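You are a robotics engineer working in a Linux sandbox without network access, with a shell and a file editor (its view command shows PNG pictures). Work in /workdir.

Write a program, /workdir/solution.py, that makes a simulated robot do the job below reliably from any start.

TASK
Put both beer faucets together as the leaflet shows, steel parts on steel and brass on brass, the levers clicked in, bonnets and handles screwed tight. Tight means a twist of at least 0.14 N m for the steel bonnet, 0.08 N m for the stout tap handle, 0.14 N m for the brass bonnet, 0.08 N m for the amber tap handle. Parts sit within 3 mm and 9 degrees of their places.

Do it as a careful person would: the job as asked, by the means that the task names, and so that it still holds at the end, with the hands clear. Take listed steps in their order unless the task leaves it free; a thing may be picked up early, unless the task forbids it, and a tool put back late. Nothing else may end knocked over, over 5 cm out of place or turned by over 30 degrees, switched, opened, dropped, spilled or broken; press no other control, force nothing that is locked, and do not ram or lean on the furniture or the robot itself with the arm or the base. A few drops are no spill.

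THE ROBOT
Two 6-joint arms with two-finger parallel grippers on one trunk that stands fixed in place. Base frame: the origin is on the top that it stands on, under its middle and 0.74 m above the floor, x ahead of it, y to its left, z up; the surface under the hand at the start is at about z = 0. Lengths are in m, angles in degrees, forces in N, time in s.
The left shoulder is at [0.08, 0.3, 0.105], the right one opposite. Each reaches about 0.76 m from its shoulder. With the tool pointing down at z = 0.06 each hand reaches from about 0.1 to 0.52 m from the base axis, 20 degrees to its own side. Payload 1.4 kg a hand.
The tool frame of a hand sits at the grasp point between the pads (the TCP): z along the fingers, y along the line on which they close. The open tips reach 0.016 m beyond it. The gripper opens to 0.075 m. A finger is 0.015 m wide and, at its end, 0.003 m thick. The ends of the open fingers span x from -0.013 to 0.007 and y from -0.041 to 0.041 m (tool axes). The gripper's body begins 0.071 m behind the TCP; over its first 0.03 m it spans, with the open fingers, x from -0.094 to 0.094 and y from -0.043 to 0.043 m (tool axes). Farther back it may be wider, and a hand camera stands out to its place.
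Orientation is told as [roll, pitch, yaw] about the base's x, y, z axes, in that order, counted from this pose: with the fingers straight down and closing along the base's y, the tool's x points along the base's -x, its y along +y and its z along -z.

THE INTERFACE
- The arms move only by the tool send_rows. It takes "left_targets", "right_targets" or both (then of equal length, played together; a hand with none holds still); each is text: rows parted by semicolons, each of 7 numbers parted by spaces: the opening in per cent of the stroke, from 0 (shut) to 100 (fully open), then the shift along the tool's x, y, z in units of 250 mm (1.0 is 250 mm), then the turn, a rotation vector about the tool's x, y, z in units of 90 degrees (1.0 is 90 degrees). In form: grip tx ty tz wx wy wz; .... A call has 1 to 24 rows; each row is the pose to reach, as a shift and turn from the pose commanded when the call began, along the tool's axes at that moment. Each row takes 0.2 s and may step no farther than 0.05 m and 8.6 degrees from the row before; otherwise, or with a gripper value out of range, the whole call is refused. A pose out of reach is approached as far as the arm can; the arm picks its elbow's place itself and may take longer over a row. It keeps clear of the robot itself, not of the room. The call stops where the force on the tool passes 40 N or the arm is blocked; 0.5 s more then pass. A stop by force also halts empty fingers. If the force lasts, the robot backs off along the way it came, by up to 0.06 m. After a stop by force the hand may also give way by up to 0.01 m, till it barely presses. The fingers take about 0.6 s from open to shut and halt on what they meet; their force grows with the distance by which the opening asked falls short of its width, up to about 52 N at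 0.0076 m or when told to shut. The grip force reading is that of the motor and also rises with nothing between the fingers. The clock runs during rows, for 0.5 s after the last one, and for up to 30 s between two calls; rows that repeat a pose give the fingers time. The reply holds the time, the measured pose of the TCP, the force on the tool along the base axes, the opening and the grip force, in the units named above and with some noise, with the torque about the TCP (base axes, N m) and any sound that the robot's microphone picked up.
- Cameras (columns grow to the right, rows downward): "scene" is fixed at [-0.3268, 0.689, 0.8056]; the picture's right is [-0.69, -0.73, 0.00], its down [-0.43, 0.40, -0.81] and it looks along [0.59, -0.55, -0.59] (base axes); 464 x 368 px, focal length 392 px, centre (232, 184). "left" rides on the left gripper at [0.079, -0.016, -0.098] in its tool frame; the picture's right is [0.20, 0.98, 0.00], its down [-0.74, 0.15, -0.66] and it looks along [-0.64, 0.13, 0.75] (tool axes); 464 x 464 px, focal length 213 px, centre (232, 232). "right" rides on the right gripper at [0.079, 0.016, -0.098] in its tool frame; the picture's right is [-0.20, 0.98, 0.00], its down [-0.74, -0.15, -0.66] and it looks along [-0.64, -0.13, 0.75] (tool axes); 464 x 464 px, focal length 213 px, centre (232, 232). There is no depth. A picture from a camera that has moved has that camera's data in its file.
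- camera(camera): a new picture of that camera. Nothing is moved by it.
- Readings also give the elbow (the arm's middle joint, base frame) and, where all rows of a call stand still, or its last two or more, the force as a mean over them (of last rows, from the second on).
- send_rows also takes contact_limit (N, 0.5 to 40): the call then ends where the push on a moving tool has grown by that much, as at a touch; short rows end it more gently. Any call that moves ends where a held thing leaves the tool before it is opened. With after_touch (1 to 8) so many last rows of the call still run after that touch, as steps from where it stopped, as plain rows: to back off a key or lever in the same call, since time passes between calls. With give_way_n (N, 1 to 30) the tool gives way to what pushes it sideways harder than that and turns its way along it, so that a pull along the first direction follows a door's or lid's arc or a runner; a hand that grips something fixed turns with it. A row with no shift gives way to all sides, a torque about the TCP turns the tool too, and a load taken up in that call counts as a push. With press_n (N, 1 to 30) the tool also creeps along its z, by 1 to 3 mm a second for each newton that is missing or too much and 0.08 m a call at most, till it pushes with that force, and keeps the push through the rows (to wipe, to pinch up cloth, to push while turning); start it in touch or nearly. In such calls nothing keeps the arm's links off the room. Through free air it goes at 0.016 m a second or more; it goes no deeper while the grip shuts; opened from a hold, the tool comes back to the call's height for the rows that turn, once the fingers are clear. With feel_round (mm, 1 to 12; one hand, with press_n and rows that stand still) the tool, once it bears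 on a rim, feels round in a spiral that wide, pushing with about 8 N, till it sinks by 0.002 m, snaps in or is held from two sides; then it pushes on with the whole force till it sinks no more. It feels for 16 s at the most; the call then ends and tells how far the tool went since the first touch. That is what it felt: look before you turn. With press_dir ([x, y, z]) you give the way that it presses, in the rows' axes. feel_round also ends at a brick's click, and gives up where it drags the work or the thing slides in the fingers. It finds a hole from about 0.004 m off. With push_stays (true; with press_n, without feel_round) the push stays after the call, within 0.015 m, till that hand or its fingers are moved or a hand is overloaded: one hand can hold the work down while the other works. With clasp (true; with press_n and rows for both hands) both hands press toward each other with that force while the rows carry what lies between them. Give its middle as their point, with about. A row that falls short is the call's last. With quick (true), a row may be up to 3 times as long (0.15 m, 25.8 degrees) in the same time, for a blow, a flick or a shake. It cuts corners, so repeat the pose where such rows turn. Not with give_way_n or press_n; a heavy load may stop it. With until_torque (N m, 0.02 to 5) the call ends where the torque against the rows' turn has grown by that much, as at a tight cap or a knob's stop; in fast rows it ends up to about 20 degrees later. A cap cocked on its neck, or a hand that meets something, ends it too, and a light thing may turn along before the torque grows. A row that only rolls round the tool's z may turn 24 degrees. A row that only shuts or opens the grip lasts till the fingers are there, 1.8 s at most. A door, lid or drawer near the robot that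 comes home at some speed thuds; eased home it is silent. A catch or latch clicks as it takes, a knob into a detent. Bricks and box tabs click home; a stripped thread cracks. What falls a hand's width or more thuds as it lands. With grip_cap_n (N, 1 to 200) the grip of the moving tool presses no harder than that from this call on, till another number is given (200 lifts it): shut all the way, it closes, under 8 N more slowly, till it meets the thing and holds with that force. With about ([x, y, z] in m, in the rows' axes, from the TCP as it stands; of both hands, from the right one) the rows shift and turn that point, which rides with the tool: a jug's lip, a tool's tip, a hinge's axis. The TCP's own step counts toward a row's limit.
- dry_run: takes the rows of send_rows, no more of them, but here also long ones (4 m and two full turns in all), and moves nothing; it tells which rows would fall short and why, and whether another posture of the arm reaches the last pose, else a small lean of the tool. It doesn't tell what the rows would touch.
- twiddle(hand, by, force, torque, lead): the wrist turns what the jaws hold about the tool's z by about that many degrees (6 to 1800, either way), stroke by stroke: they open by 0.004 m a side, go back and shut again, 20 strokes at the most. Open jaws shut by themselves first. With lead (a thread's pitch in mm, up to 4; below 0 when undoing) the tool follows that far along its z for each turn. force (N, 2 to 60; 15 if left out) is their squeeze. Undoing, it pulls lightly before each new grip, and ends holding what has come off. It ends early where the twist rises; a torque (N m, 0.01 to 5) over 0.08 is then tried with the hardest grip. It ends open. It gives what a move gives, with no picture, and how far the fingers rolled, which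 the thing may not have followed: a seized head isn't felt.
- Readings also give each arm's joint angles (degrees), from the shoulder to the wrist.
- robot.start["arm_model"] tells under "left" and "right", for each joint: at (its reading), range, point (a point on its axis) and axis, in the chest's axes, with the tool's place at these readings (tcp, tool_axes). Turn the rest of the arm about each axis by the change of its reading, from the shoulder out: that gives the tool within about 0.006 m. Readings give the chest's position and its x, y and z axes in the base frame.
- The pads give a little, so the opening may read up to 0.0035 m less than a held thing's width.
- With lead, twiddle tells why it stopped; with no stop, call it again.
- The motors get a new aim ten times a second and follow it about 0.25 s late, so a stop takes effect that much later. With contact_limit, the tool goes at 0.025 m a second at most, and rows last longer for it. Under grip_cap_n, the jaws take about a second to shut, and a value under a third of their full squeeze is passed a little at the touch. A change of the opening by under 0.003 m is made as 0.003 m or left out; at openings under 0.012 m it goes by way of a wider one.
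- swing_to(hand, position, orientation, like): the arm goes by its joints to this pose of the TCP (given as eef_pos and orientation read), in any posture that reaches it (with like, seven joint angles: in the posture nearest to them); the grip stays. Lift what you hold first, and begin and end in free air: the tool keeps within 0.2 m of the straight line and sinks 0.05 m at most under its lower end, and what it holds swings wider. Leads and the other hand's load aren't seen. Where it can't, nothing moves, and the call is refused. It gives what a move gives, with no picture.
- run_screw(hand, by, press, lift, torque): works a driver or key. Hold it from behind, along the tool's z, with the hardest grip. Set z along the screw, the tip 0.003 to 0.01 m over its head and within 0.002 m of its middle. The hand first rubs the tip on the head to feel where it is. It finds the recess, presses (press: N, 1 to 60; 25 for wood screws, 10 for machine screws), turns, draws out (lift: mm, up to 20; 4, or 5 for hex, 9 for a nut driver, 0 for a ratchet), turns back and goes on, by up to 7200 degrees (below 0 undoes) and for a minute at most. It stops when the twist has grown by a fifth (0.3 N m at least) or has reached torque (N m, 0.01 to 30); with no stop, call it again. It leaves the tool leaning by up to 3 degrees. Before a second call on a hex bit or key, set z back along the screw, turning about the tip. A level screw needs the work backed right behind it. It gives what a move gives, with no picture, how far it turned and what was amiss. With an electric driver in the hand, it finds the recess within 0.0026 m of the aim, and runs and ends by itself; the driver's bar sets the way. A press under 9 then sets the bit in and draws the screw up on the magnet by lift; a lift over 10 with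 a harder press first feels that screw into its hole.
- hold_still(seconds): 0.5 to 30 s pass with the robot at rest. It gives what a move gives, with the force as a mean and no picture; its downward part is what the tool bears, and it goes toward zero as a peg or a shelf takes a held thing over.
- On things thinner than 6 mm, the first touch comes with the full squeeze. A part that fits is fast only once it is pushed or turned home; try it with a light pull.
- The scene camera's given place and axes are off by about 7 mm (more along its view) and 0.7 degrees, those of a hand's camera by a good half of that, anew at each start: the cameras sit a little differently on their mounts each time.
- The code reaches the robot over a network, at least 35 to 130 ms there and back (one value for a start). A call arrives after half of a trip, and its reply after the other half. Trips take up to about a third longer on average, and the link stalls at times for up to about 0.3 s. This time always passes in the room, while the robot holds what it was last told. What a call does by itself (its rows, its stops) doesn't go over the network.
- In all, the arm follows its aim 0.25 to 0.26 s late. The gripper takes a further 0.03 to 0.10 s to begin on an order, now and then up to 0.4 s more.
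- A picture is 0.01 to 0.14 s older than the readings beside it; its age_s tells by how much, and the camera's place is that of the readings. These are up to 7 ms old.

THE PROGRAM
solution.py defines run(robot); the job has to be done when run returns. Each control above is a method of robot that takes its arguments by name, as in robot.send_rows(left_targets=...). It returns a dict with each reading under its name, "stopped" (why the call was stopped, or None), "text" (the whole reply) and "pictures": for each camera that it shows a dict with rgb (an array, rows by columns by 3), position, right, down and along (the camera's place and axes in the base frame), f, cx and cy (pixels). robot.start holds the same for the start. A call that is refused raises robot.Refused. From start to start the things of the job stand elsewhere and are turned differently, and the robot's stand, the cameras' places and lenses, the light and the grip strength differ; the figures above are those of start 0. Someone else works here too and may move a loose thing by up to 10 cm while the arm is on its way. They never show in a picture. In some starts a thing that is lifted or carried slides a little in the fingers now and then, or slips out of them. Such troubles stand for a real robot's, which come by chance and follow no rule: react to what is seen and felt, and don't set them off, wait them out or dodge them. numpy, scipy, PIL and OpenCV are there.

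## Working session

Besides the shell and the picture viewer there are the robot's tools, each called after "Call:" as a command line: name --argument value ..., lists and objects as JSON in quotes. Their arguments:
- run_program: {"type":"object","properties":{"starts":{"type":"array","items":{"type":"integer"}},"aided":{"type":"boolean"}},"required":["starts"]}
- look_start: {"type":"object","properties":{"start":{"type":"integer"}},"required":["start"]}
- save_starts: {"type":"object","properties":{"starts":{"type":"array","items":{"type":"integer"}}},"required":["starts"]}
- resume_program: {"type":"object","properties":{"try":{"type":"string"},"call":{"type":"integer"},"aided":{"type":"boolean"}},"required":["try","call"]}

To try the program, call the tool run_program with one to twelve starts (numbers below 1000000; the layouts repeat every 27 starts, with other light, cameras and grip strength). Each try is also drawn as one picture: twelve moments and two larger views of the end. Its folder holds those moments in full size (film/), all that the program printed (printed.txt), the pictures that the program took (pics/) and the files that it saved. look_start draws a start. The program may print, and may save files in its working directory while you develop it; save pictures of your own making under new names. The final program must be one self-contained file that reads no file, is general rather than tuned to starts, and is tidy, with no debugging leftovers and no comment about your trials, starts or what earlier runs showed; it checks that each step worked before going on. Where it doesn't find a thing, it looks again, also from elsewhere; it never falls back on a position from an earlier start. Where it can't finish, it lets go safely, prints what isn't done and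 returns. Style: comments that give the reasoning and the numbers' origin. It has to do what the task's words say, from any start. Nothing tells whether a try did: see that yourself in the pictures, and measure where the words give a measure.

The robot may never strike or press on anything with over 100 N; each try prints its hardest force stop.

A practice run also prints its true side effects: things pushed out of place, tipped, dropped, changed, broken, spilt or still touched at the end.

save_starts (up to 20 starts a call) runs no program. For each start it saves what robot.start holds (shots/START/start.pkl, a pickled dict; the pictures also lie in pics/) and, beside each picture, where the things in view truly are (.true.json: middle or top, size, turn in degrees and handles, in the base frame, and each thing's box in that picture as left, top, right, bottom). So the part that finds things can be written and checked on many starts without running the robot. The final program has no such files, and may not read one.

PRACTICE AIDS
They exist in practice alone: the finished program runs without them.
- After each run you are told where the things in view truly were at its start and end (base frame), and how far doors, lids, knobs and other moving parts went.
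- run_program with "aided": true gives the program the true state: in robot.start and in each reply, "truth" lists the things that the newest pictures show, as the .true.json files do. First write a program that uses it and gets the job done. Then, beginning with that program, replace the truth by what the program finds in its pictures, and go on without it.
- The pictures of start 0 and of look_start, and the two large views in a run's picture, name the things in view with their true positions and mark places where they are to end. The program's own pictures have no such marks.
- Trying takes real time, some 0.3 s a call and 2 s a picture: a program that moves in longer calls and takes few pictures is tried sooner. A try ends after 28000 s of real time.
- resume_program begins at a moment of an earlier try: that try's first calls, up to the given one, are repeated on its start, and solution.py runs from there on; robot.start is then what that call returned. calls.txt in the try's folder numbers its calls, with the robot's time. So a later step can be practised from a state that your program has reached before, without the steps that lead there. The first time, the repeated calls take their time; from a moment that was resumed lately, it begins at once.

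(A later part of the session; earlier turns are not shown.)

```bash
cd /workdir && cat src/j_job.py src/k_run.py
```

```text
# ======================================================================================
# The job
# ======================================================================================

# Where to try next when a part catches on the mouth (mm; first along the hand's facing,
# the way that its camera judges worst). The fits and their chamfers allow about 1.3 mm.
OFFSETS = np.array([(0, 0), (1.8, 0), (-1.8, 0), (0, 1.8), (0, -1.8), (3.3, 1.2), (-3.3, -1.2),
                    (-2.7, 2), (2.7, -2), (1, 3.4), (-1, -3.4), (5, 0), (-5, 0)]) * MM


class Thread:
    """How a part is screwed on: holds to run it down, and holds for its last, firm turns.

    Those are made through `sweep` with `grip` and `load` (N; along the hand's facing and up),
    and have to meet `twist` (N m). The faucet takes the load at `pivot` above its rim.
    """

    def __init__(self, running_holds, firm_holds, sweep, grip, load, twist, pivot):
        self.running_holds, self.firm_holds = running_holds, firm_holds
        self.sweep, self.grip = sweep, grip
        self.load, self.twist, self.pivot = np.array([load[0], 0, load[1]]), twist, pivot


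THREAD_LENGTH = 1100 * DEG  # both threads take three turns; the hand lags a little
RING_HOLDS = [Hold.from_end(lean * DEG, 4 * MM) for lean in (22, 15, 30)]
THREADS = {
    # The pads slip on a bonnet at 0.012 N m for each N of grip, which spares its thread.
    # In a long slip they would roll off it.
    BONNET: Thread(RING_HOLDS, RING_HOLDS, 30 * DEG, 30, (0, -1.5), 0.19, 0),
    # A lever spins in its seat at about 0.06 N m, which is all that its handle then gets.
    # Leant on the bonnet it stands 0.016 N m more for each N; of the side load asked, half
    # goes into the give of hand and lever. The light pull lifts the handle off the collar, so
    # that the twist that the wrist feels is the thread's own.
    HANDLE: Thread([Hold.from_side(lean * DEG, 65 * MM, 9 * MM) for lean in (60, 50, 70, 85)],
                   [Hold.from_end(lean * DEG, 78 * MM) for lean in (32, 38, 45)],
                   45 * DEG, 52, (9, 3), 0.1, -11 * MM)}


class Job:
    def __init__(self, robot):
        self.scene = Scene(robot)
        self.room, self.arms = self.scene.room, self.scene.arms
        self.hands = Hands(self.scene)
        self.planner = self.hands.planner
        self.faucets = []
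        self.lifted = []  # rods that are known to hide nothing

    def look_over(self):
        scene = self.scene
        views = scene.calibrate()
        place, axes = stand_frame(scene.calibration.stand)
        self.faucets = [Faucet("steel", "stout", place + axes @ NECK_RIM),
                        Faucet("brass", "amber", place + axes @ (NECK_RIM * [1, -1, 1]))]
        scene.take_stock(scene.survey(TABLE_SPOTS, views))

    def part_for(self, kind, faucet):
        owner = {"seat": ("first", "second"), "cup": ("first", "second"), "handle": (faucet.beer,)}
        names = [f"{name} {kind}" for name in owner.get(kind, (faucet.metal,))]
        parts = [part for part in self.scene.parts if part.name in names and part.faucet in (None, faucet)]
        return min(parts, key=lambda part: -1 if part.faucet else np.inf if part.foot is None
                   else level_distance(part.foot, faucet.rim))

    def bring_over(self, faucet, screwed):
        """Carries the part in hand over its faucet. Gives the hand's facing there."""
        hands = self.hands
        arm, part, fitting = hands.arm, hands.part, FITTINGS[hands.part.shape]
        for _ in range(8):
            comfort = self.planner.ways_on(arm, hands.hold, part, faucet, hands.width)
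            # The middle of a free range is the surest; a screw wants room to turn clockwise.
            merit = sum(np.roll(np.maximum(comfort, 0), k) for k in range(-2, 9 if screwed else 3))
            k = np.where(comfort > 0, merit * np.sqrt(np.maximum(comfort, 0)), -1).argmax()
            if comfort[k] <= 0:
                break
            tcp, axes = hands.hold.tool(faucet.at(fitting.end + 4 * MM), FACINGS[k])
            arrived = hands.approach(arm, tcp, axes, ((fitting.top - fitting.end + 11 * MM) * UP, 0 * UP))
            hands.check_grip()
            if arrived:
                return FACINGS[k]
        raise Trouble(f"the {part.name} can't be brought over the {faucet.metal} faucet")

    def lower(self, faucet, facing):
        """Lowers the part in hand into the neck or over the lever, feeling for the opening."""
        hands = self.hands
        arm, fitting = hands.arm, FITTINGS[hands.part.shape]
        probe = min(7 * MM, fitting.mouth - fitting.end)

        def pose(height, offset):
            return hands.hold.tool(faucet.at(height) + turn(2, facing) @ np.r_[offset, 0], facing)

        def reached():
            return hands.hold.part_pose(arm)[0][2] - faucet.rim[2]

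        def hover(height, offset):
            arm.glide(*pose(height + 3.5 * MM, offset), 3 * MM)
            arm.settle(*pose(height + 3.5 * MM, offset), hands.hold.foot, 0.5 * MM)

        def sink(height, offset, enough, push):
            # Aiming 2.5 mm too low presses with about 1 N.
            arm.glide(*pose(height - 2.5 * MM, offset), 2 * MM)
            log("sink", offset / MM, turn(2, -facing) @ (hands.hold.part_pose(arm)[0] - faucet.rim) / MM)
            if reached() > enough:
                arm.play(arm.pushing(arm.motors_for(*pose(reached(), offset)), -push * UP) + DITHER)
                log("shake", turn(2, -facing) @ (hands.hold.part_pose(arm)[0] - faucet.rim) / MM)

        watched = hands.part.shape is HANDLE and hands.post_watch() and hands.watch()
        if fitting.mouth - fitting.end < 10 * MM and not watched:
            # So short a way in can only be told from a touch beside the opening.
            beside = np.array([0, 6 * MM])
            hover(fitting.top + 2 * MM, beside)
            sink(fitting.mouth - 3.5 * MM, beside, np.inf, 0)
            hands.note(hands.hold.slid(fitting.mouth - reached()))
            arm.shift(5 * MM * UP)
        depths, enough = [], 0.5 * probe
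        for k in range(len(OFFSETS) + 1):
            if k == len(OFFSETS):
                # A ring that stands out little from the fingertips can't sink far: go by the contrast.
                enough = max(max(depths) - 0.3 * MM, np.median(depths) + 0.7 * MM, 0.3 * probe)
            offset = OFFSETS[k if k < len(OFFSETS) else np.argmax(depths)]
            hover(fitting.mouth if k else fitting.top, offset)
            sink(fitting.mouth - probe, offset, fitting.mouth - enough, 2.5)
            # A handle pivots easily in the jaws, and may go down beside the lever.
            beside = (watched and hands.watch()
                      and level_distance(hands.hold.part_pose(arm)[0], faucet.rim) > 5 * MM)
            depths.append(0 if beside else fitting.mouth - reached())
            if depths[-1] > enough:
                break
            arm.shift((fitting.mouth + 4 * MM - reached()) * UP)
            hands.check_grip()
        else:
            raise Trouble(f"the {hands.part.name} won't go on")
        if fitting.end < fitting.mouth - probe and hands.part.shape is not LEVER:
            for offset in OFFSETS[:5]:
                sink(fitting.end, offset, fitting.end + 2 * MM, 3.5)
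                if reached() < fitting.end + 5 * MM:
                    break
            else:
                raise Trouble(f"the {hands.part.name} sticks on the lever")
        hands.check_grip()
        self.room.park(self.arms[-arm.side])

    def lodge(self, faucet, facing):
        """Presses the lever in hand down to its catch. Let go any higher, it might topple out."""
        arm, hold = self.hands.arm, self.hands.hold
        goal = faucet.at(FITTINGS[LEVER].end)
        # Its ball binds in the neck till pushed with some 4 N, under which the arm gives by 2.5 mm.
        for push, offset in zip((4, 6, 8, 8, 8, 8), OFFSETS[[0, 0, 2, 1, 3, 4]]):
            aims = arm.motors_for(*hold.tool(goal + turn(2, facing) @ np.r_[offset, 0], facing))
            arm.play(arm.pushing(aims, -push * UP) + DITHER)
            self.hands.check_grip()
            log("lodge", push, turn(2, -facing) @ (hold.part_pose(arm)[0] - faucet.rim) / MM)
            if push > 4 and hold.part_pose(arm)[0][2] < goal[2] - 1 * MM:
                break

    def withdraw(self, arm, hold, opening, faucet):
        tcp, axes = arm.pose()
        tops = [part.foot[2] + part.shape.length for part in self.scene.parts if part.faucet is faucet]
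        way = -40 * MM * axes[:, 2] if hold.lean > 40 * DEG else np.maximum(
            max(tops + [faucet.rim[2]]) + 25 * MM - tcp[2], 20 * MM) * unit(UP - axes[:, 2])
        self.hands.back_off(arm, opening, way)

    def regrip(self, part, holds, width, sweep, load=0 * UP, sink=0.0):
        """Sets open jaws round a part on a faucet. Gives the arm, the hold and the free facings.

        They span up to `sweep`, clockwise, and leave room to push with `load` and to `sink`.
        """
        faucet, height, opening = part.faucet, part.foot[2] - part.faucet.rim[2], width + 11 * MM
        for _ in range(8):
            options = []
            for arm in self.arms.values():
                for rank, hold in enumerate(holds):
                    heights = height + np.array([-sink, 4 * MM])
                    comfort = self.planner.at_faucet(arm, hold, faucet, heights, opening, [part.name])
                    aims = arm.pushing(arm.motors_for(*hold.tool(part.foot, FACINGS)),
                                       turn(2, FACINGS) @ load)
                    comfort[joint_room(aims) < 3 * DEG] = -1
                    facings, ease = best_run(comfort, sweep)
                    nearness = level_distance(arm.pose()[0], faucet.rim) < 0.1
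                    if len(facings) > 3:
                        options.append((len(facings) + 5 * ease - rank + 2 * nearness, arm, hold, facings))
            if not options:
                break
            _, arm, hold, facings = max(options, key=lambda option: option[0])
            middle = facings[len(facings) // 2]
            tcp, axes = hold.tool(part.foot, middle)
            if self.hands.approach(arm, tcp, axes, (-45 * MM * axes[:, 2], 0 * UP), opening):
                arm.glide(tcp, axes)
                arm.settle(tcp, axes, TIP_CORNERS.mean(0), 0.8 * MM)
                self.stroke(arm, hold, part.foot, middle, facings[0])
                return arm, hold, facings
        raise Trouble(f"no hand can get at the {part.name} on its faucet")

    def click(self, part):
        """Stands a lever upright in its neck, and presses it straight down till it snaps in."""
        faucet, fitting = part.faucet, FITTINGS[LEVER]
        # Wide jaws catch it even if it has toppled by 20 mm, and right it one way at a time.
        holds = [Hold.from_end(lean * DEG, 32 * MM) for lean in (22, 29, 36)]
        arm, hold, facings = self.regrip(part, holds, 45 * MM, 90 * DEG, [0, 0, -28], 10 * MM)
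        opening = arm.opening
        arm.shut(10)
        arm.open(opening)
        self.stroke(arm, hold, part.foot, facings[0], facings[-1])
        arm.settle(*hold.tool(part.foot, facings[-1]), TIP_CORNERS.mean(0), 0.8 * MM)
        self.take_hold(arm, hold, part, 45)
        start, pushes = arm.motors.copy(), [0]
        arm.heard.clear()
        # The catch takes at 15 to 18 N.
        for push in (8, 12, 15, 18, 21, 24, 28):
            arm.play([arm.pushing(start, -force * UP) for force in np.linspace(pushes[-1], push, 4)])
            pushes.append(push)
            log("push", push, (hold.part_pose(arm)[0] - faucet.rim) / MM, arm.heard[-1])
            if "snap" in "".join(arm.heard):
                break
        clicked = "snap" in "".join(arm.heard)
        arm.relax()
        if clicked:
            self.scene.put(part, faucet.at(fitting.home))
        self.withdraw(arm, hold, 24 * MM, faucet)
        if not clicked:
            raise Trouble(f"the {part.name} didn't click")

    def stroke(self, arm, hold, foot, first, last, load=0 * UP):
        """Swings the hand about a part's axis, from one facing to another."""
        facings = np.linspace(first, last, int(abs(last - first) / (5.5 * DEG)) + 2)[1:]
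        arm.trace(*hold.tool(foot, facings), turn(2, facings) @ load)

    def take_hold(self, arm, hold, part, force):
        """Shuts the jaws on a part on a faucet, which has to be there."""
        faucet, width = part.faucet, width_at(part.shape, hold)
        arm.shut(force)
        if not grips(arm, width):
            self.withdraw(arm, hold, width + 12 * MM, faucet)
            part.faucet = None
            raise Lost(part, "has left its faucet", faucet.rim)

    def run_down(self, part):
        """Turns a part down the rest of its thread, with a grip so light that it slips at the end."""
        thread = THREADS[part.shape]
        arm, hold, facings = self.regrip(part, thread.running_holds, 2 * part.shape.radius,
                                         np.clip(part.to_turn, 45 * DEG, 150 * DEG))
        opening, first = arm.opening, facings[0]
        while True:
            last = max(facings[-1], first - part.to_turn)
            self.take_hold(arm, hold, part, 20)
            part.to_turn -= first - last
            self.stroke(arm, hold, part.foot, first, last, -1.5 * UP)
            log(f"left {part.to_turn / DEG:.0f} width {arm.width / MM:.1f}", arm.heard[-1], (hold.part_pose(arm)[0] - part.foot) / MM)
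            arm.play([arm.motors_for(*hold.tool(part.foot, last))] * 2, opening)
            if part.to_turn < 10 * DEG:
                break
            self.stroke(arm, hold, part.foot, last, first)
        self.withdraw(arm, hold, opening, part.faucet)

    def tighten(self, part):
        """Gives a part short firm turns; tells whether it stood the twist through two of them."""
        thread = THREADS[part.shape]
        arm, hold, facings = self.regrip(part, thread.firm_holds, 2 * part.shape.radius,
                                         thread.sweep, thread.load)
        opening, stops, twists = arm.opening, np.linspace(facings[0], facings[-1], 7), []

        def felt_stroke(load):
            felt = []
            for first, last in zip(stops, stops[1:]):
                self.stroke(arm, hold, part.foot, first, last, load)
                felt.append(arm.twist(part.faucet.at(thread.pivot), last))
            return np.mean(felt[1:])

        while True:
            # The same stroke with open jaws tells how much of the reading is the joints' friction.
            idle = felt_stroke(0 * UP)
            self.stroke(arm, hold, part.foot, facings[-1], facings[0])
            self.take_hold(arm, hold, part, thread.grip)
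            arm.lean_on(turn(2, facings[0]) @ thread.load)
            twists.append(felt_stroke(thread.load) - idle)
            log("twists", np.array(twists), f"idle {idle:.2f} {arm.name} lean {hold.lean / DEG:.0f}", facings[[0, -1]] / DEG, "".join(arm.heard[-8:]))
            hook("twist", self, part)
            tight = np.sum(np.array(twists) > thread.twist) >= 2
            # A thread that has turned so freely twice is far from its end.
            if tight or len(twists) == (4 if max(twists) > 0.7 * thread.twist else 2):
                break
            arm.relax()
            arm.open(opening)
            self.stroke(arm, hold, part.foot, facings[-1], facings[0])
        self.withdraw(arm, hold, opening, part.faucet)
        return tight

    def straighten(self, part):
        """Stands a handle upright: its lever stays wherever it is left within some 3 degrees."""
        arm, hold, facings = self.regrip(part, THREADS[HANDLE].running_holds, 2 * HANDLE.radius, 90 * DEG)
        opening, ends, aim = arm.opening, facings[[0, -1]], part.foot
        for _ in range(5):
            # The jaws centre it along one line at a time, and the camera judges one at a time.
            for before, facing in (ends[[0, 0]], ends):
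                self.stroke(arm, hold, part.foot, before, facing)
                self.take_hold(arm, hold, part, 15)
                arm.settle(*hold.tool(aim, facing), TIP_CORNERS.mean(0), 0.6 * MM)
                arm.open(opening)
            views = [arm.look()]
            self.stroke(arm, hold, part.foot, ends[1], ends[0])
            views.append(arm.look())
            foot, axis, _ = part.fit(views, part.foot, UP, 1.5 * MM, 2 * DEG, (8, 5, 3, 2, 1.5),
                                     by_paint=False)
            miss = (foot + HANDLE.length / 2 * axis - part.foot) * [1, 1, 0]
            off, aim = np.linalg.norm(miss), aim - 0.6 * miss
            log(f"straight {off / MM:.1f}", (foot - part.foot) / MM, axis / DEG, _)
            hook("straight", self, part, views, foot, axis)
            if off < 1.2 * MM:
                break
        self.withdraw(arm, hold, opening, part.faucet)
        if off > 3 * MM:
            raise Trouble(f"the {part.name} stands {off / MM:.0f} mm off")

    def screw(self, part):
        """Screws a part that stands on its thread tight."""
        faucet, fitting = part.faucet, FITTINGS[part.shape]
        for more in np.array([0, 90, 180, 360, 720]) * DEG:
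            part.to_turn += more
            if part.to_turn > 10 * DEG:
                share = part.to_turn / THREAD_LENGTH / 2
                self.scene.put(part, faucet.at(fitting.home + share * (fitting.end - fitting.home)))
                self.run_down(part)
            self.scene.put(part, faucet.at(fitting.home))
            if self.tighten(part):
                return
        raise Trouble(f"the {part.name} won't come tight")

    def place(self, part, faucet):
        self.hands.fetch(part, faucet)
        fitting = FITTINGS[part.shape]
        facing = self.bring_over(faucet, part.shape is HANDLE)
        hook("over", self, faucet)
        arm, hold, width = self.hands.arm, self.hands.hold, self.hands.width
        try:
            self.lower(faucet, facing)
            if part.shape is LEVER:
                self.lodge(faucet, facing)
            if part.shape is HANDLE:
                self.start_thread(faucet, facing)
            self.hands.check_grip()
        except Trouble:
            # If it left the jaws past the mouth, it has most likely gone on; what follows will tell.
            if grips(arm, width) or hold.part_pose(arm)[0][2] > faucet.at(fitting.mouth)[2]:
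                raise
        self.hands.forget()
        part.faucet, part.to_turn = faucet, THREAD_LENGTH
        self.scene.put(part, faucet.at(fitting.end if part.shape in (LEVER, *THREADS) else fitting.home))
        self.withdraw(arm, hold, width + 10 * MM, faucet)

    def start_thread(self, faucet, facing):
        """Turns the handle in hand as far as there is room, so that it stands when let go."""
        hands = self.hands
        comfort = self.planner.ways_on(hands.arm, hands.hold, hands.part, faucet, hands.width)
        ahead = np.roll(comfort, -1 - abs(FACINGS - facing).argmin())[::-1]
        room = np.argmin(np.r_[ahead[1:9] > 0.12, False]) * 7.5 * DEG
        self.stroke(hands.arm, hands.hold, faucet.at(FITTINGS[HANDLE].end), facing, facing - room, -2 * UP)

    def look_into(self, part):
        """Checks from above that a seat or a cup sits in its neck."""
        scene, room, faucet, foot = self.scene, self.room, part.faucet, part.foot
        arm = min(self.arms.values(), key=lambda arm: level_distance(arm.pose()[0], faucet.rim))
        postures, eyes = room.viewpoints(arm, faucet.rim, (0.08, 0.13), (0, 15 * DEG), 30000, 12 * MM)
        merit = -np.linalg.norm(eyes - faucet.rim, axis=1) - 0.02 * abs(postures - arm.motors).max(1)
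        shows = shows_seat if part.shape is SEAT else shows_cup
        if room.visit(arm, postures, merit) and shows(scene.look(arm), faucet):
            return
        # A neck may be too dark to tell, and a second seat in it would spoil the faucet. So
        # only finding the part elsewhere proves that it isn't in there.
        part.faucet = None
        scene.put(part, None)
        try:
            scene.look_round(faucet.rim)
            beside = part.foot is not None and scene.refit(part, scene.close_views(arm, part))
        except Trouble:
            beside = False
        if beside:
            raise Trouble(f"the {part.name} fell beside its faucet")
        part.faucet = faucet
        scene.put(part, foot)

    def feel_for(self, part):
        """Checks by its width that a collar sits round the lever."""
        arm, hold, _ = self.regrip(part, RING_HOLDS, 2 * COLLAR.radius, 30 * DEG)
        opening = arm.opening
        self.take_hold(arm, hold, part, 10)
        self.withdraw(arm, hold, opening, part.faucet)

    def search(self, kind, faucet):
        """The part for this step. If it isn't known where, looks again, also under the rods."""
        scene = self.scene
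        if self.part_for(kind, faucet).foot is None:
            scene.take_stock(scene.survey(TABLE_SPOTS))
        # A rod that lies on another part is raised by it.
        for rod in sorted((part for part in scene.loose_parts() if part.is_rod and part not in self.lifted),
                          key=lambda rod: rod.shape.radius + scene.support(rod.middle()) - rod.middle()[2]):
            if self.part_for(kind, faucet).foot is None and rod.foot is not None:
                place = rod.middle()
                if self.hands.move_aside(rod):
                    self.lifted.append(rod)
                    scene.look_round(place)
        part = self.part_for(kind, faucet)
        if part.foot is None:
            raise Trouble(f"the {part.name} can't be found")
        return part

    def fit(self, kind, faucet):
        """Does one step of the leaflet on one faucet, or what is left of it."""
        part = self.search(kind, faucet)
        if part.faucet is None:
            self.place(part, faucet)
        {SEAT: self.look_into, LEVER: self.click, CUP: self.look_into, BONNET: self.screw,
         COLLAR: self.feel_for, HANDLE: self.screw}[part.shape](part)

    def finish(self, faucet):
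        """Leaves a faucet's handle upright; comes last, when no more work can nudge it."""
        if self.part_for("handle", faucet).faucet is None:
            self.fit("handle", faucet)
        self.straighten(self.part_for("handle", faucet))

    def insist(self, step, *arguments):
        """Tries a step till it is done, clearing up after each mishap. Tells whether it is."""
        for _ in range(10):
            try:
                if self.hands.part:
                    self.hands.get_free()
                step(*arguments)
                return True
            except Exception as trouble:  # a fit or a plan that breaks down is a mishap too
                print(f"Mishap: {trouble}.")
                hook("mishap", self, trouble)
                self.recover(trouble)
        return False

    def recover(self, trouble):
        """Empties and frees both hands, and looks for a part that got lost."""
        for _ in range(3):
            try:
                self.hands.get_free()
                if isinstance(trouble, Lost):
                    self.scene.put(trouble.part, None)
                    self.scene.look_round(trouble.place)
                return
            except Exception as further:
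                print(f"Mishap: {further}.")
                hook("mishap", self, further)
                trouble = further if isinstance(further, Lost) else trouble


def best_run(comfort, sweep):
    """The longest clockwise run of free FACINGS within `sweep`, and its least comfort."""
    count = round(sweep / (7.5 * DEG)) + 1
    runs = [np.roll(comfort[::-1], k + 1)[:count] for k in range(len(comfort))]
    runs = [run[:np.argmin(np.r_[run > 0.12, False])] for run in runs]
    k = max(range(len(runs)), key=lambda k: (len(runs[k]), runs[k].min(initial=1), runs[k].sum()))
    return FACINGS[k] - 7.5 * DEG * np.arange(len(runs[k])), runs[k].min(initial=1)


def width_at(shape, hold):
    """How wide a part is where the pads take it."""
    return 2 * shape.radius_at(hold.gap() + np.arange(0, 15, 3) * MM).max()


LEAFLET = ("seat", "lever", "cup", "bonnet", "collar", "handle")  # each on both faucets in turn


def run(robot):
    job, undone = Job(robot), {}
    if not job.insist(job.look_over):
        print("Not done: nothing is fitted, as the table couldn't be made out.")
    for kind in LEAFLET:
        for faucet in job.faucets:
            if faucet in undone or not job.insist(job.fit, kind, faucet):
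                undone.setdefault(faucet, []).append(kind)
    for faucet in job.faucets:
        if faucet not in undone and not job.insist(job.finish, faucet):
            undone[faucet] = ["standing the handle upright"]
    for arm in job.arms.values():
        job.insist(job.room.park, arm)
    for faucet in job.faucets:
        print(f"Not done on the {faucet.metal} faucet: {', '.join(undone[faucet])}." if faucet in undone
              else f"The {faucet.metal} faucet is put together.")
```

```bash
cd /workdir && sed -n 290,385p src/f_find.py
```

```text
    paints, _ = map_.level(10 * MM)
    white = paints[..., PAINTS.index("white")] / 255
    white[map_.footprint(known, 0)] = 0
    boards = []
    for score, middle, yaw in map_.match(white, rectangle(BOARD_HALF), 0.07,
                                         np.arange(0, 180, 2) * DEG, 2):
        if score > 0.45:
            # The socket's shaded bore tells that end from the peg's.
            ends = [middle + 30 * MM * heading(yaw + flip) for flip in (0, np.pi)]
            socket, peg = sorted(ends, key=lambda end: white[
                level_distance(map_.points, end) < 13 * MM].mean())
            boards.append([Solid(middle + BOARD_HALF * UP, BOARD_HALF, turn(2, yaw)),
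                           Solid.rod(socket, socket + 27 * MM * UP, 14 * MM),
                           Solid.rod(peg, peg + 27 * MM * UP, 6 * MM)])
    return boards


def find_cards(map_):
    """The footprints of the leaflet and the card, which stand at the table's far side."""
    paints, seen = map_.level(2 * MM)
    taken = ((paints[..., [0, 3, 4, 5]].sum(-1) > 150) & (seen > 0.01)).astype(np.uint8)
    taken = cv2.morphologyEx(taken, cv2.MORPH_CLOSE, np.ones((3, 3)))
    taken = cv2.morphologyEx(taken, cv2.MORPH_OPEN, disc(13))
    count, labels = cv2.connectedComponents(taken)
    cards = []
    for label in range(1, count):
        points = map_.points[labels == label]
        if points[:, 0].max() < 0.58:  # a board or the stand: cards run on past the map's edge
            continue
        hull = points[cv2.convexHull(points[:, :2].astype(np.float32), returnPoints=False)[:, 0]]
        sides = np.roll(hull, -1, 0) - hull
        # Going round the hull anticlockwise, its front runs toward -y.
        front = (-sides[:, 1] - abs(sides[:, 0])).argmax()
        axes = turn(2, azimuth(sides[front]) + np.pi / 2)
        local = (points - hull[front]) @ axes
        across = local[local[:, 0] < 0.04, 1]
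        low, high = across.min() - 0.01, across.max() + 0.01
        low, high = (low, high + 0.3) if hull[front, 1] > 0 else (low - 0.3, high)
        cards.append(Solid.box((0, low, 0), (0.3, high, 2 * MM)).moved(hull[front], axes))
    return cards


def card_solid(footprint):
    """The room that a card takes: 0.3 m high, and leaning back by more than 15 degrees."""
    depth, width, _ = footprint.half
    return Solid.box((0, -width, 0), (0.3, width, 0.31)).moved(
        footprint.middle - depth * footprint.axes[:, 0], footprint.axes @ turn(1, 15 * DEG))


def find_part(map_, part, known, alike, support):
    """The best pose for this part outside the known solids, led by its contrast.

    The solids in `alike` have its paint themselves; support(point) is the height of the ground.
    """
    shape, guesses = part.shape, []
    alike = map_.footprint(alike, 1.5 * MM)
    heights = {HANDLE: (13, 22), LEVER: (9, 17)}.get(shape, shape.length / MM + np.array([0, 12]))
    for z in np.round(heights) * MM:
        paints, seen = map_.level(z)
        image = part.share(paints)
        image[(seen < 0.01) | alike | map_.footprint(known, 1.5 * MM)] = np.nan
        if part.is_rod:
            def depth(x, y):
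                return np.minimum(shape.radius_at(x + shape.length / 2) - abs(y) - 0.8 * MM,
                                  shape.length / 2 - abs(x))
            found = map_.match(image, depth, shape.length / 2, np.arange(0, 360, 6) * DEG, 3)
            guesses += [(score, middle + (z - 2 * MM) * UP - shape.length / 2 * axis, axis)
                        for score, middle, yaw in found for axis in (heading(yaw), -heading(yaw))]
        else:
            def depth(x, y):
                off = np.hypot(x, y)
                return np.where(off < 5 * MM, -1 * MM, shape.radius - off)
            guesses += [(score, middle + support(middle) * UP, UP)
                        for score, middle, _ in map_.match(image, depth, shape.radius, [0], 5)
                        if abs(support(middle) + shape.length - z) < 6 * MM]
    best = (0.0, None, None)
    enough = max([0.12] + [0.4 * guess[0] for guess in guesses if not part.doubts])
    for score, foot, axis in guesses:
        views = map_.best_views(foot + shape.length / 2 * axis, 6)
        if score > enough and views:
            spread = (4 * MM, 6 * DEG) if part.is_rod else ([2 * MM, 2 * MM, 0.5 * MM], 0)
            foot, axis, contrasts = part.fit(views, foot, axis, *spread, (4, 3, 3, 2, 1.5))
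            spine = foot + np.linspace(0, shape.length, 9)[:, None] * axis
            if all(solid.distance(spine[4]) > 0 for solid in known):
                # An outline that a fixture of the same paint could lend it counts half; so
                # does one sunk in the table, or one that a close look didn't bear out before.
                lent = sample(alike.astype(np.float32), map_.cells(spine)).mean()
                flaws = (lent**2 + (part.lying(foot, axis).lowest() < -3.5 * MM)
                         + sum(level_distance(spine[4], place) < 15 * MM for place in part.doubts))
                best = max(best, (np.median(np.nan_to_num(contrasts)) / 2**flaws, foot, axis),
                           key=lambda pose: pose[0])
    return best


def shows_seat(view, faucet):
    """Whether the crisp edge of a seat's bore shows on the smooth floor of a neck."""
```

```bash
cd /workdir && cat src/d_arm.py
```

```text
# ======================================================================================
# One arm: its calibrated model, its moves and its camera
# ======================================================================================

STROKE = 0.075
ROW_SHIFT, ROW_TURN = 0.04, 8 * DEG  # a little under the interface's limits for one row

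# What self-calibration estimates for each arm, and how large each error may be: the
# camera's mount (shift, turn), the joints' zeros, the foot (shift, tilt), the links' give.
MOUNT, ZEROS, FOOT_SHIFT, FOOT_TILT, GIVE = (slice(0, 6), slice(6, 12), slice(12, 15),
                                             slice(15, 17), slice(17, 23))
ERROR_SPREAD = np.r_[[4 * MM] * 3, [0.4 * DEG] * 3, [2.5 * DEG] * 6, [2.5 * MM] * 3,
                     [1 * DEG] * 2, [0.2] * 6]
# A link that its weight doesn't hold to one side trails its motor by this much. What then
# remains unexplained in a single pose is JOINT_NOISE.
PLAY = np.array([0.115, 0.0, 0.0, 0.02, 0.01, 0.01]) * DEG
JOINT_NOISE = np.array([0.07, 0.025, 0.03, 0.035, 0.035, 0.025]) * DEG
# Friction holds a motor this far short of its aim.
FRICTION = np.array([0.25, 0.42, 0.42, 0.36, 0.38, 0.25]) * DEG
# A swing that dies away leaves each joint in the middle of its friction band.
DITHER = np.outer([1, -1, 0.9, -0.8, 0.7, -0.6, 0.4, 0], [0.7, 1, -1, 1, -1, 0.7]) * 0.55 * DEG
STIFFNESS = np.array([80.0, 80.0, 80.0, 10.0, 10.0, 10.0])  # N m per radian behind the aim
TORQUE_NOISE = np.array([0.25, 0.35, 0.35, 0.03, 0.03, 0.02])  # N m, from sticking and slipping
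NO_LOAD = np.zeros((0, 4))


class Trouble(Exception):
    """A step went wrong; the caller may try again another way."""


class OutOfReach(Trouble):
    """The arm can't take a pose, or the robot won't let it."""


def true_pose(side, motors, errors, trail=0.0):
    """Where the tool truly is at these motor angles."""
    q = motors + errors[ZEROS] + sag(side, motors) * (1 + errors[GIVE]) + trail
    tcp, axes = forward(side, q)
    tilt, foot = from_rotvec(np.r_[errors[FOOT_TILT], 0]), arm_foot(side) * [1, 1, 0]
    return (tcp - foot) @ tilt.T + foot + errors[FOOT_SHIFT], tilt @ axes


def true_camera(side, motors, errors, trail=0.0):
    tcp, axes = true_pose(side, motors, errors, trail)
    place, turned = camera_mount(side, errors[MOUNT])
    return tcp + axes @ place, axes @ turned


class Arm:
    def __init__(self, robot, side):
        self.robot, self.side = robot, side
        self.name = "left" if side > 0 else "right"
        self.errors = np.zeros(len(ERROR_SPREAD))
        self.trail = np.zeros(6)
        self.motors = None
        self.read(robot.start)
        self.aim = self.motors.copy()
        self.adrift = False  # whether the robot's own aim may differ from that one
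        self.opening = STROKE
        self.refused = np.zeros((0, 6))  # postures in which the robot would meet itself
        self.load = NO_LOAD  # balls that cover a held thing, in the tool frame
        self.heard = []

    def read(self, reply):
        told = Rotation.from_euler("xyz", reply[self.name + "_orientation"], degrees=True)
        motors = inverse(self.side, np.array(reply[self.name + "_eef_pos"], float),
                         told.as_matrix() @ FINGERS_DOWN)
        if not np.isfinite(motors).all():
            motors = np.delete(reply[self.name + "_joint angles"], 2) * DEG
        if self.motors is not None:
            self.trail = np.clip(self.trail - (motors - self.motors), -PLAY, PLAY)
        self.motors, self.reply = motors, reply
        self.width = reply[self.name + "_grip_width"]
        self.force = np.array(reply[self.name + "_wrist_force"], float)

    def pose(self):
        return true_pose(self.side, self.motors, self.errors, self.trail)

    def motors_for(self, tcp, axes):
        """Motor angles that truly bring the tool to these poses; NaN where out of reach."""
        tilt = from_rotvec(np.r_[self.errors[FOOT_TILT], 0])
        foot = arm_foot(self.side) * [1, 1, 0]
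        q = inverse(self.side, (tcp - foot - self.errors[FOOT_SHIFT]) @ tilt + foot, tilt.T @ axes)
        q = q - self.errors[ZEROS]
        return q - sag(self.side, q - sag(self.side, q)) * (1 + self.errors[GIVE])

    def rows(self, aims, opening):
        origin, origin_axes = forward(self.side, self.aim)
        tcps, axes = forward(self.side, aims)
        turns = to_rotvec(origin_axes.T @ axes)
        for k in range(1, len(turns)):
            if np.linalg.norm(turns[k] - turns[k - 1]) > np.pi:  # go on past half a turn
                turns[k] -= 2 * np.pi * unit(turns[k])
        rows = np.c_[np.full(len(aims), 100 * np.clip(opening / STROKE, 0, 1)),
                     (tcps - origin) @ origin_axes / 0.25, turns / (np.pi / 2)]
        return {self.name + "_targets": "; ".join(" ".join(f"{value:.6f}" for value in row)
                                                  for row in rows)}

    def balks_at(self, path):
        """The first posture on this path that the robot would refuse to take, or None."""
        knots = np.r_[[self.aim], path]
        lengths = np.r_[0, np.cumsum(abs(np.diff(knots, axis=0)).max(1) + 1e-6)]
        count = int(np.clip(lengths[-1] / (6 * DEG), 1, 24 - len(path)))
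        stops = np.union1d(np.linspace(0, lengths[-1], count + 1), lengths)[1:]
        aims = np.stack([np.interp(stops, lengths, joint) for joint in knots.T], 1)
        try:
            rows = self.rows(aims, self.opening)
            row = re.search(r"fall short: row (\d+)", self.robot.dry_run(**rows)["text"])
        except self.robot.Refused:
            return None  # too long to be tried at once; the move itself will tell
        return aims[int(row.group(1)) - 1] if row else None

    def spaced(self, path, pace):
        """Motor angles through this path, in rows no longer than `pace` times the limit."""
        knots = np.r_[[self.aim], np.atleast_2d(path)]
        tcps, axes = forward(self.side, np.linspace(knots[:-1], knots[1:], 21))
        turns = to_rotvec((axes[:-1].swapaxes(-1, -2) @ axes[1:]).reshape(-1, 3, 3))
        strides = np.maximum(np.linalg.norm(turns, axis=-1).reshape(20, -1) / ROW_TURN,
                             np.linalg.norm(np.diff(tcps, axis=0), axis=-1) / ROW_SHIFT)
        return np.concatenate([np.linspace(start, end, int(20 * stride / pace) + 2)[1:]
                               for start, end, stride in zip(knots, knots[1:], strides.max(0))])

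    def play(self, path, opening=None, pace=1.0, **options):
        """Moves the motors' aim through these angles. Gives the reason for a stop, or None."""
        aims = self.spaced(path, pace)
        if opening is not None:
            self.opening = opening
        for first in range(0, len(aims), 24):
            batch = aims[first:first + 24]
            try:
                reply = self.robot.send_rows(**self.rows(batch, self.opening), **options)
            except self.robot.Refused as refusal:
                raise Trouble(f"a move was refused ({refusal})") from refusal
            for aim in batch:
                # Follow each motor through its friction to know on which side the play lies.
                motors = np.clip(self.motors, aim - FRICTION, aim + FRICTION)
                self.trail = np.clip(self.trail - (motors - self.motors), -PLAY, PLAY)
                self.motors = motors
            self.read(reply)
            self.heard.append(str(reply.get("heard", "")))
            fell_short = next((key for key in reply if "out of reach" in key), None)
            if reply["stopped"] or fell_short:
                self.aim, self.adrift = self.motors.copy(), bool(fell_short)
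                return reply["stopped"] or fell_short
            self.aim = batch[-1].copy()
        return None

    def pushing(self, motors, force):
        """Aims that make the fingertips push with this force (a vector) at these motor angles."""
        tcps, axes = forward(self.side, motors[..., None, :] + 1e-6 * np.eye(7, 6, -1))
        work = ((tcps + 0.015 * axes[..., 2]) * force[..., None, :]).sum(-1)
        return motors + (work[..., 1:] - work[..., :1]) / 1e-6 / STIFFNESS

    def trace(self, tcps, axes, force=0 * UP):
        """Moves through close poses, each motor's aim leading by as much as friction holds it."""
        path = self.motors_for(tcps, axes)
        lead = FRICTION * np.clip(np.diff(np.r_[[self.motors], path], axis=0) / (0.04 * DEG), -1, 1)
        aims = self.pushing(path, force) + lead
        if joint_room(aims).min() < 0:
            raise OutOfReach(f"a pose is out of the {self.name} hand's reach")
        stop = self.play(aims)
        if stop:
            raise (OutOfReach if "out of reach" in stop else Trouble)(
                f"the {self.name} hand was stopped: {stop}")

    def glide(self, tcp, axes, step=4 * MM):
        """Moves along a straight line, by `step` (and 0.6 degrees for each mm of it) a row."""
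        start, start_axes = true_pose(self.side, self.motors, self.errors)
        spin = to_rotvec(axes @ start_axes.T)
        count = int(max(np.linalg.norm(tcp - start), np.linalg.norm(spin) / DEG / 0.6 * MM) / step) + 1
        share = np.arange(1, count + 1)[:, None] / count
        self.trace(start + share * (tcp - start), from_rotvec(share * spin) @ start_axes)

    def shift(self, way):
        tcp, axes = self.pose()
        self.glide(tcp + way, axes)

    def settle(self, tcp, axes, point, tolerance):
        """Shakes the joints loose till a point of the tool frame is where this pose puts it."""
        goal, bias = self.motors_for(tcp, axes), np.zeros(6)
        for attempt in range(6):
            now, now_axes = self.pose()
            if np.linalg.norm((now - tcp + (now_axes - axes) @ point) * [1, 1, 0.5]) < tolerance:
                break
            if attempt:
                bias -= 0.5 * (self.motors - goal)
            self.play(goal + bias + DITHER * (-1)**attempt)

    def find_aim(self):
        """Lets the free arm come to rest on the robot's aim, which a move that fell short left unknown."""
        rests, self.adrift = [], False
        for swing in (DITHER, -DITHER):
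            self.play(self.aim + swing)
            rests.append(self.motors)
        self.aim = np.mean(rests, 0)

    def twist(self, pivot, facing):
        """The hand's clockwise twist (N m) about the upright through a pivot, friction included.

        The joints' torques are split into forces through the pivot, a moment that tips the hand
        toward its facing, and the twist. Nothing tips it much sideways.
        """
        tcps, axes = true_pose(self.side, self.motors + 1e-6 * np.eye(7, 6, -1), self.errors)
        shifts = tcps[1:] + axes[1:] @ ((pivot - tcps[0]) @ axes[0]) - pivot
        spins = to_rotvec(axes[1:] @ axes[0].T) @ turn(2, facing)
        slopes = np.c_[shifts, spins] / 1e-6 / TORQUE_NOISE[:, None]
        torques = STIFFNESS * (self.aim - self.motors) / TORQUE_NOISE
        spread = np.array([20, 20, 20, 0.03, 1, 1])
        return -np.linalg.solve(slopes.T @ slopes + np.diag(spread**-2), slopes.T @ torques)[5]

    def lean_on(self, force):
        """Builds up a push on what the hand holds or touches."""
        self.play(np.linspace(self.aim, self.pushing(self.motors, force), 7)[1:])

    def relax(self):
        """Takes the push off whatever the hand touches, so that it won't jump when let go."""
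        self.play([self.motors] * 2, pace=0.5)

    def open(self, opening):
        self.play([self.aim] * 2, opening)

    def shut(self, force):
        self.play([self.aim] * 2, 0.0, grip_cap_n=force)

    def look(self):
        """A new picture of the hand camera, posed by the calibrated model."""
        return self.posed(self.robot.camera(camera=self.name)["pictures"][self.name])

    def posed(self, picture):
        view = View(picture)
        view.side, view.motors, view.trail = self.side, self.motors.copy(), self.trail.copy()
        view.opening = self.width
        return self.repose(view)

    def repose(self, view):
        view.place, view.axes = true_camera(self.side, view.motors, self.errors, view.trail)
        view.blocked = gripper_mask(view, camera_mount(self.side, self.errors[MOUNT]), view.opening)
        return view


# ======================================================================================
# The room: what stands where, and paths that keep clear of it
# ======================================================================================

LITTER = 30 * MM  # nothing loose is higher than a lying handle (28 mm)


class Room:
    def __init__(self, arms):
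        self.arms = arms
        self.solids = {"robot": robot_solids()}
        self.random = np.random.default_rng(0)

    def distance(self, points, ignore=(), beyond=0.05):
        """Distance of points from the nearest solid; exact only up to `beyond`."""
        flat = points.reshape(-1, 3)
        nearest = np.full(len(flat), beyond + 0.1)
        for name, solids in self.solids.items():
            for solid in solids if name not in ignore else ():
                extent = (abs(solid.axes) @ solid.half[[0, -2, -1]]) + solid.pad + beyond
                near = np.flatnonzero(abs(flat[:, 0] - solid.middle[0]) < extent[0])
                near = near[(abs(flat[near, 1:] - solid.middle[1:]) < extent[1:]).all(1)]
                nearest[near] = np.minimum(nearest[near], solid.distance(flat[near]))
        return nearest.reshape(points.shape[:-1])

    def balls(self, arm, motors, opening, load):
        hand = np.concatenate([hand_balls(arm.side, opening), load])
        tcp, axes = true_pose(arm.side, motors, arm.errors)
        links, radii = link_balls(arm.side, motors)
        places = tcp[..., None, :] + hand[:, :3] @ axes.swapaxes(-1, -2)
        return np.concatenate([links, places], -2), np.r_[radii, hand[:, 3]]

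    def clearance(self, arm, motors, opening=None, load=None, ignore=(), working=False):
        """The least gap between the arm, with what it holds, and all else, for each posture.

        On its way the arm keeps above whatever may lie about. While `working` its fingertips
        may reach the table, and the other arm is taken to be out of the way.
        """
        motors = np.atleast_2d(motors)
        gaps = np.full(len(motors), -1.0)
        usable = joint_room(motors) > 0.7 * DEG
        if not usable.any():
            return gaps
        opening = max(arm.opening, arm.width) if opening is None else opening
        places, radii = self.balls(arm, motors[usable], opening, arm.load if load is None else load)
        # The upper arm stands on its foot, so it counts only as an obstacle for the hand.
        upper, lower, hand = slice(0, 4), slice(4, None), slice(8, None)
        floor = np.where(radii < 5 * MM, -5 * MM, 0) if working else np.full(len(radii), LITTER)
        gap = np.minimum(self.distance(places[:, lower], ignore, 0.09),
                         places[:, lower, 2] - floor[lower])
        own = np.linalg.norm(places[:, hand, None] - places[:, None, upper], axis=-1)
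        gap = np.minimum((gap - radii[lower]).min(1),
                         (own - radii[hand, None] - radii[upper]).min((1, 2)))
        guard = guard_gap(arm.side, motors[usable], opening)
        gap = np.minimum(gap, (guard + 4 * MM) / 3 if working else guard + 8 * MM)
        for posture in arm.refused:
            gap = np.minimum(gap, 0.25 * (np.linalg.norm(motors[usable] - posture, axis=1) - 5 * DEG))
        other = self.arms[-arm.side]
        theirs, their_radii = self.balls(other, other.motors, max(other.opening, other.width), other.load)
        if working:
            theirs, their_radii = theirs[:1], their_radii[:1]
        squares = ((places**2).sum(-1)[..., None] + (theirs**2).sum(-1) - 2 * places @ theirs.T)
        apart = (np.sqrt(np.maximum(squares, 0)) - their_radii).min(-1) - radii
        # The robot keeps its arms apart by itself, and would cut a move short to do so.
        gaps[usable] = np.minimum(gap, apart.min(1) - 0.015)
        return gaps

    def route(self, arm, goal, margin=0.015):
        """Way points in motor angles from the arm's place to the goal (RRT-Connect)."""
        ends = np.clip([arm.aim, goal], JOINT_MIN + 1 * DEG, JOINT_MAX - 1 * DEG)
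        # An end that lies close to something may be left no closer than it is.
        end_gaps = np.minimum(self.clearance(arm, ends), margin) - 1.5 * MM

        def free(a, b):
            steps = np.linspace(a, b, int(abs(b - a).max() / (1.5 * DEG)) + 2)
            away = abs(steps[:, None] - ends).max(-1)
            needed = np.minimum(end_gaps + 0.05 * np.maximum(away - 2 * DEG, 0), margin).min(1)
            return all((self.clearance(arm, steps[k::4]) >= needed[k::4]).all()
                       for k in (2, 0, 1, 3) if k < len(steps))

        if free(*ends):
            return [goal]
        trees = [([end], [None]) for end in ends]
        low = np.maximum(np.minimum(ends.min(0), [-20 * DEG] * 6) - 25 * DEG, JOINT_MIN)
        high = np.minimum(ends.max(0) + 25 * DEG, JOINT_MAX)
        low[2:5] = np.maximum(ends.min(0)[2:5] - 45 * DEG, JOINT_MIN[2:5])
        for attempt in range(1500):
            target = self.random.uniform(low, high)
            reached = []
            for nodes, parents in trees if attempt % 2 else trees[::-1]:
                nearest = int(np.linalg.norm(np.array(nodes) - target, axis=1).argmin())
                if not reached:
                    way = target - nodes[nearest]
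                    stride = self.random.uniform(5, 30) * DEG
                    target = nodes[nearest] + way * min(1, stride / abs(way).max())
                if not free(nodes[nearest], target):
                    break
                nodes.append(target)
                parents.append(nearest)
                reached.append(target)
            if len(reached) == 2:
                break
        else:
            raise Trouble("no free way for the arm")
        halves = []
        for nodes, parents in trees:
            at, half = len(nodes) - 1, []
            while at is not None:
                half.append(nodes[at])
                at = parents[at]
            halves.append(half)
        path, short = halves[0][::-1] + halves[1][1:], []
        while len(path) > 1:
            skip = next(k for k in range(len(path) - 1, 0, -1) if k == 1 or free(path[0], path[k]))
            path = path[skip:]
            short.append(path[0])
        return short

    def travel(self, arm, goal):
        """Moves to the goal. The robot keeps more room to itself than the balls do, so ask it."""
        try:
            for _ in range(8):
                path = self.route(arm, goal)
                refused = arm.balks_at(path)
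                if refused is None:
                    break
                if abs(refused - goal).max() < 4 * DEG:
                    raise Trouble("the arm would meet the robot there")
                arm.refused = np.r_[arm.refused, [refused]]
            else:
                raise Trouble("no way past the robot itself")
        finally:
            arm.refused = arm.refused[:0]
        stop = arm.play(path + [goal])
        if stop:
            raise Trouble(f"the {arm.name} arm was stopped on its way: {stop}")
        if arm.adrift:
            arm.find_aim()

    def viewpoints(self, arm, target, distances, slants, count=4000, margin=0.02, spot=(232, 125)):
        """Free postures from which the hand camera has the target near a pixel clear of the jaws.

        `slants` bound the ray's angle from straight down. Gives motor angles and camera places.
        """
        facing = self.random.uniform(-np.pi, np.pi, count)
        slant = self.random.uniform(*slants, count)
        rays = heading(facing) * np.sin(slant)[:, None] - UP * np.cos(slant)[:, None]
        eyes = target - rays * self.random.uniform(*distances, (count, 1))
        place, turned = camera_mount(arm.side, arm.errors[MOUNT])
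        in_tool = axes_about(turned @ [(spot[0] - 232) / 213, (spot[1] - 232) / 213, 1])
        spin = self.random.uniform(-np.pi, np.pi, count)
        axes = turn(2, facing) @ turn(1, np.pi - slant) @ turn(2, spin) @ in_tool.T
        motors = arm.motors_for(eyes - axes @ place, axes)
        keep = np.flatnonzero((joint_room(motors) > 4 * DEG) & (abs(motors[:, 4] - np.pi / 2) < 1.15))
        keep = keep[:300]
        keep = keep[self.clearance(arm, motors[keep]) > margin]
        return motors[keep], eyes[keep]

    def in_sight(self, arm, motors, eyes, target, ignore=()):
        """Whether neither a solid nor the arm itself stands between each eye and the target."""
        rays = eyes[:, None] + np.linspace(0.1, 0.93, 16)[:, None] * (target - eyes)[:, None]
        places, radii = link_balls(arm.side, motors)
        own = np.linalg.norm(rays[:, :, None] - places[:, None, :8], axis=-1) - radii[:8]
        return (self.distance(rays, ignore).min(1) > 2 * MM) & (own.min((1, 2)) > 0)

    def visit(self, arm, postures, merit):
        """Goes to the best of these postures that can be reached; tells whether there was one."""
        for k in np.argsort(-merit)[:4]:
            try:
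                self.travel(arm, postures[k])
                return True
            except Trouble:
                continue
        return False

    def park(self, arm):
        """Takes the hand to its own side, above the boards and short of the cards."""
        goal = arm.motors_for(np.array([0.28, 0.36 * arm.side, 0.2]),
                              tool_axes(10 * DEG * arm.side, 30 * DEG))
        if abs(arm.motors - goal).max() > 3 * DEG:
            self.travel(arm, goal)
```

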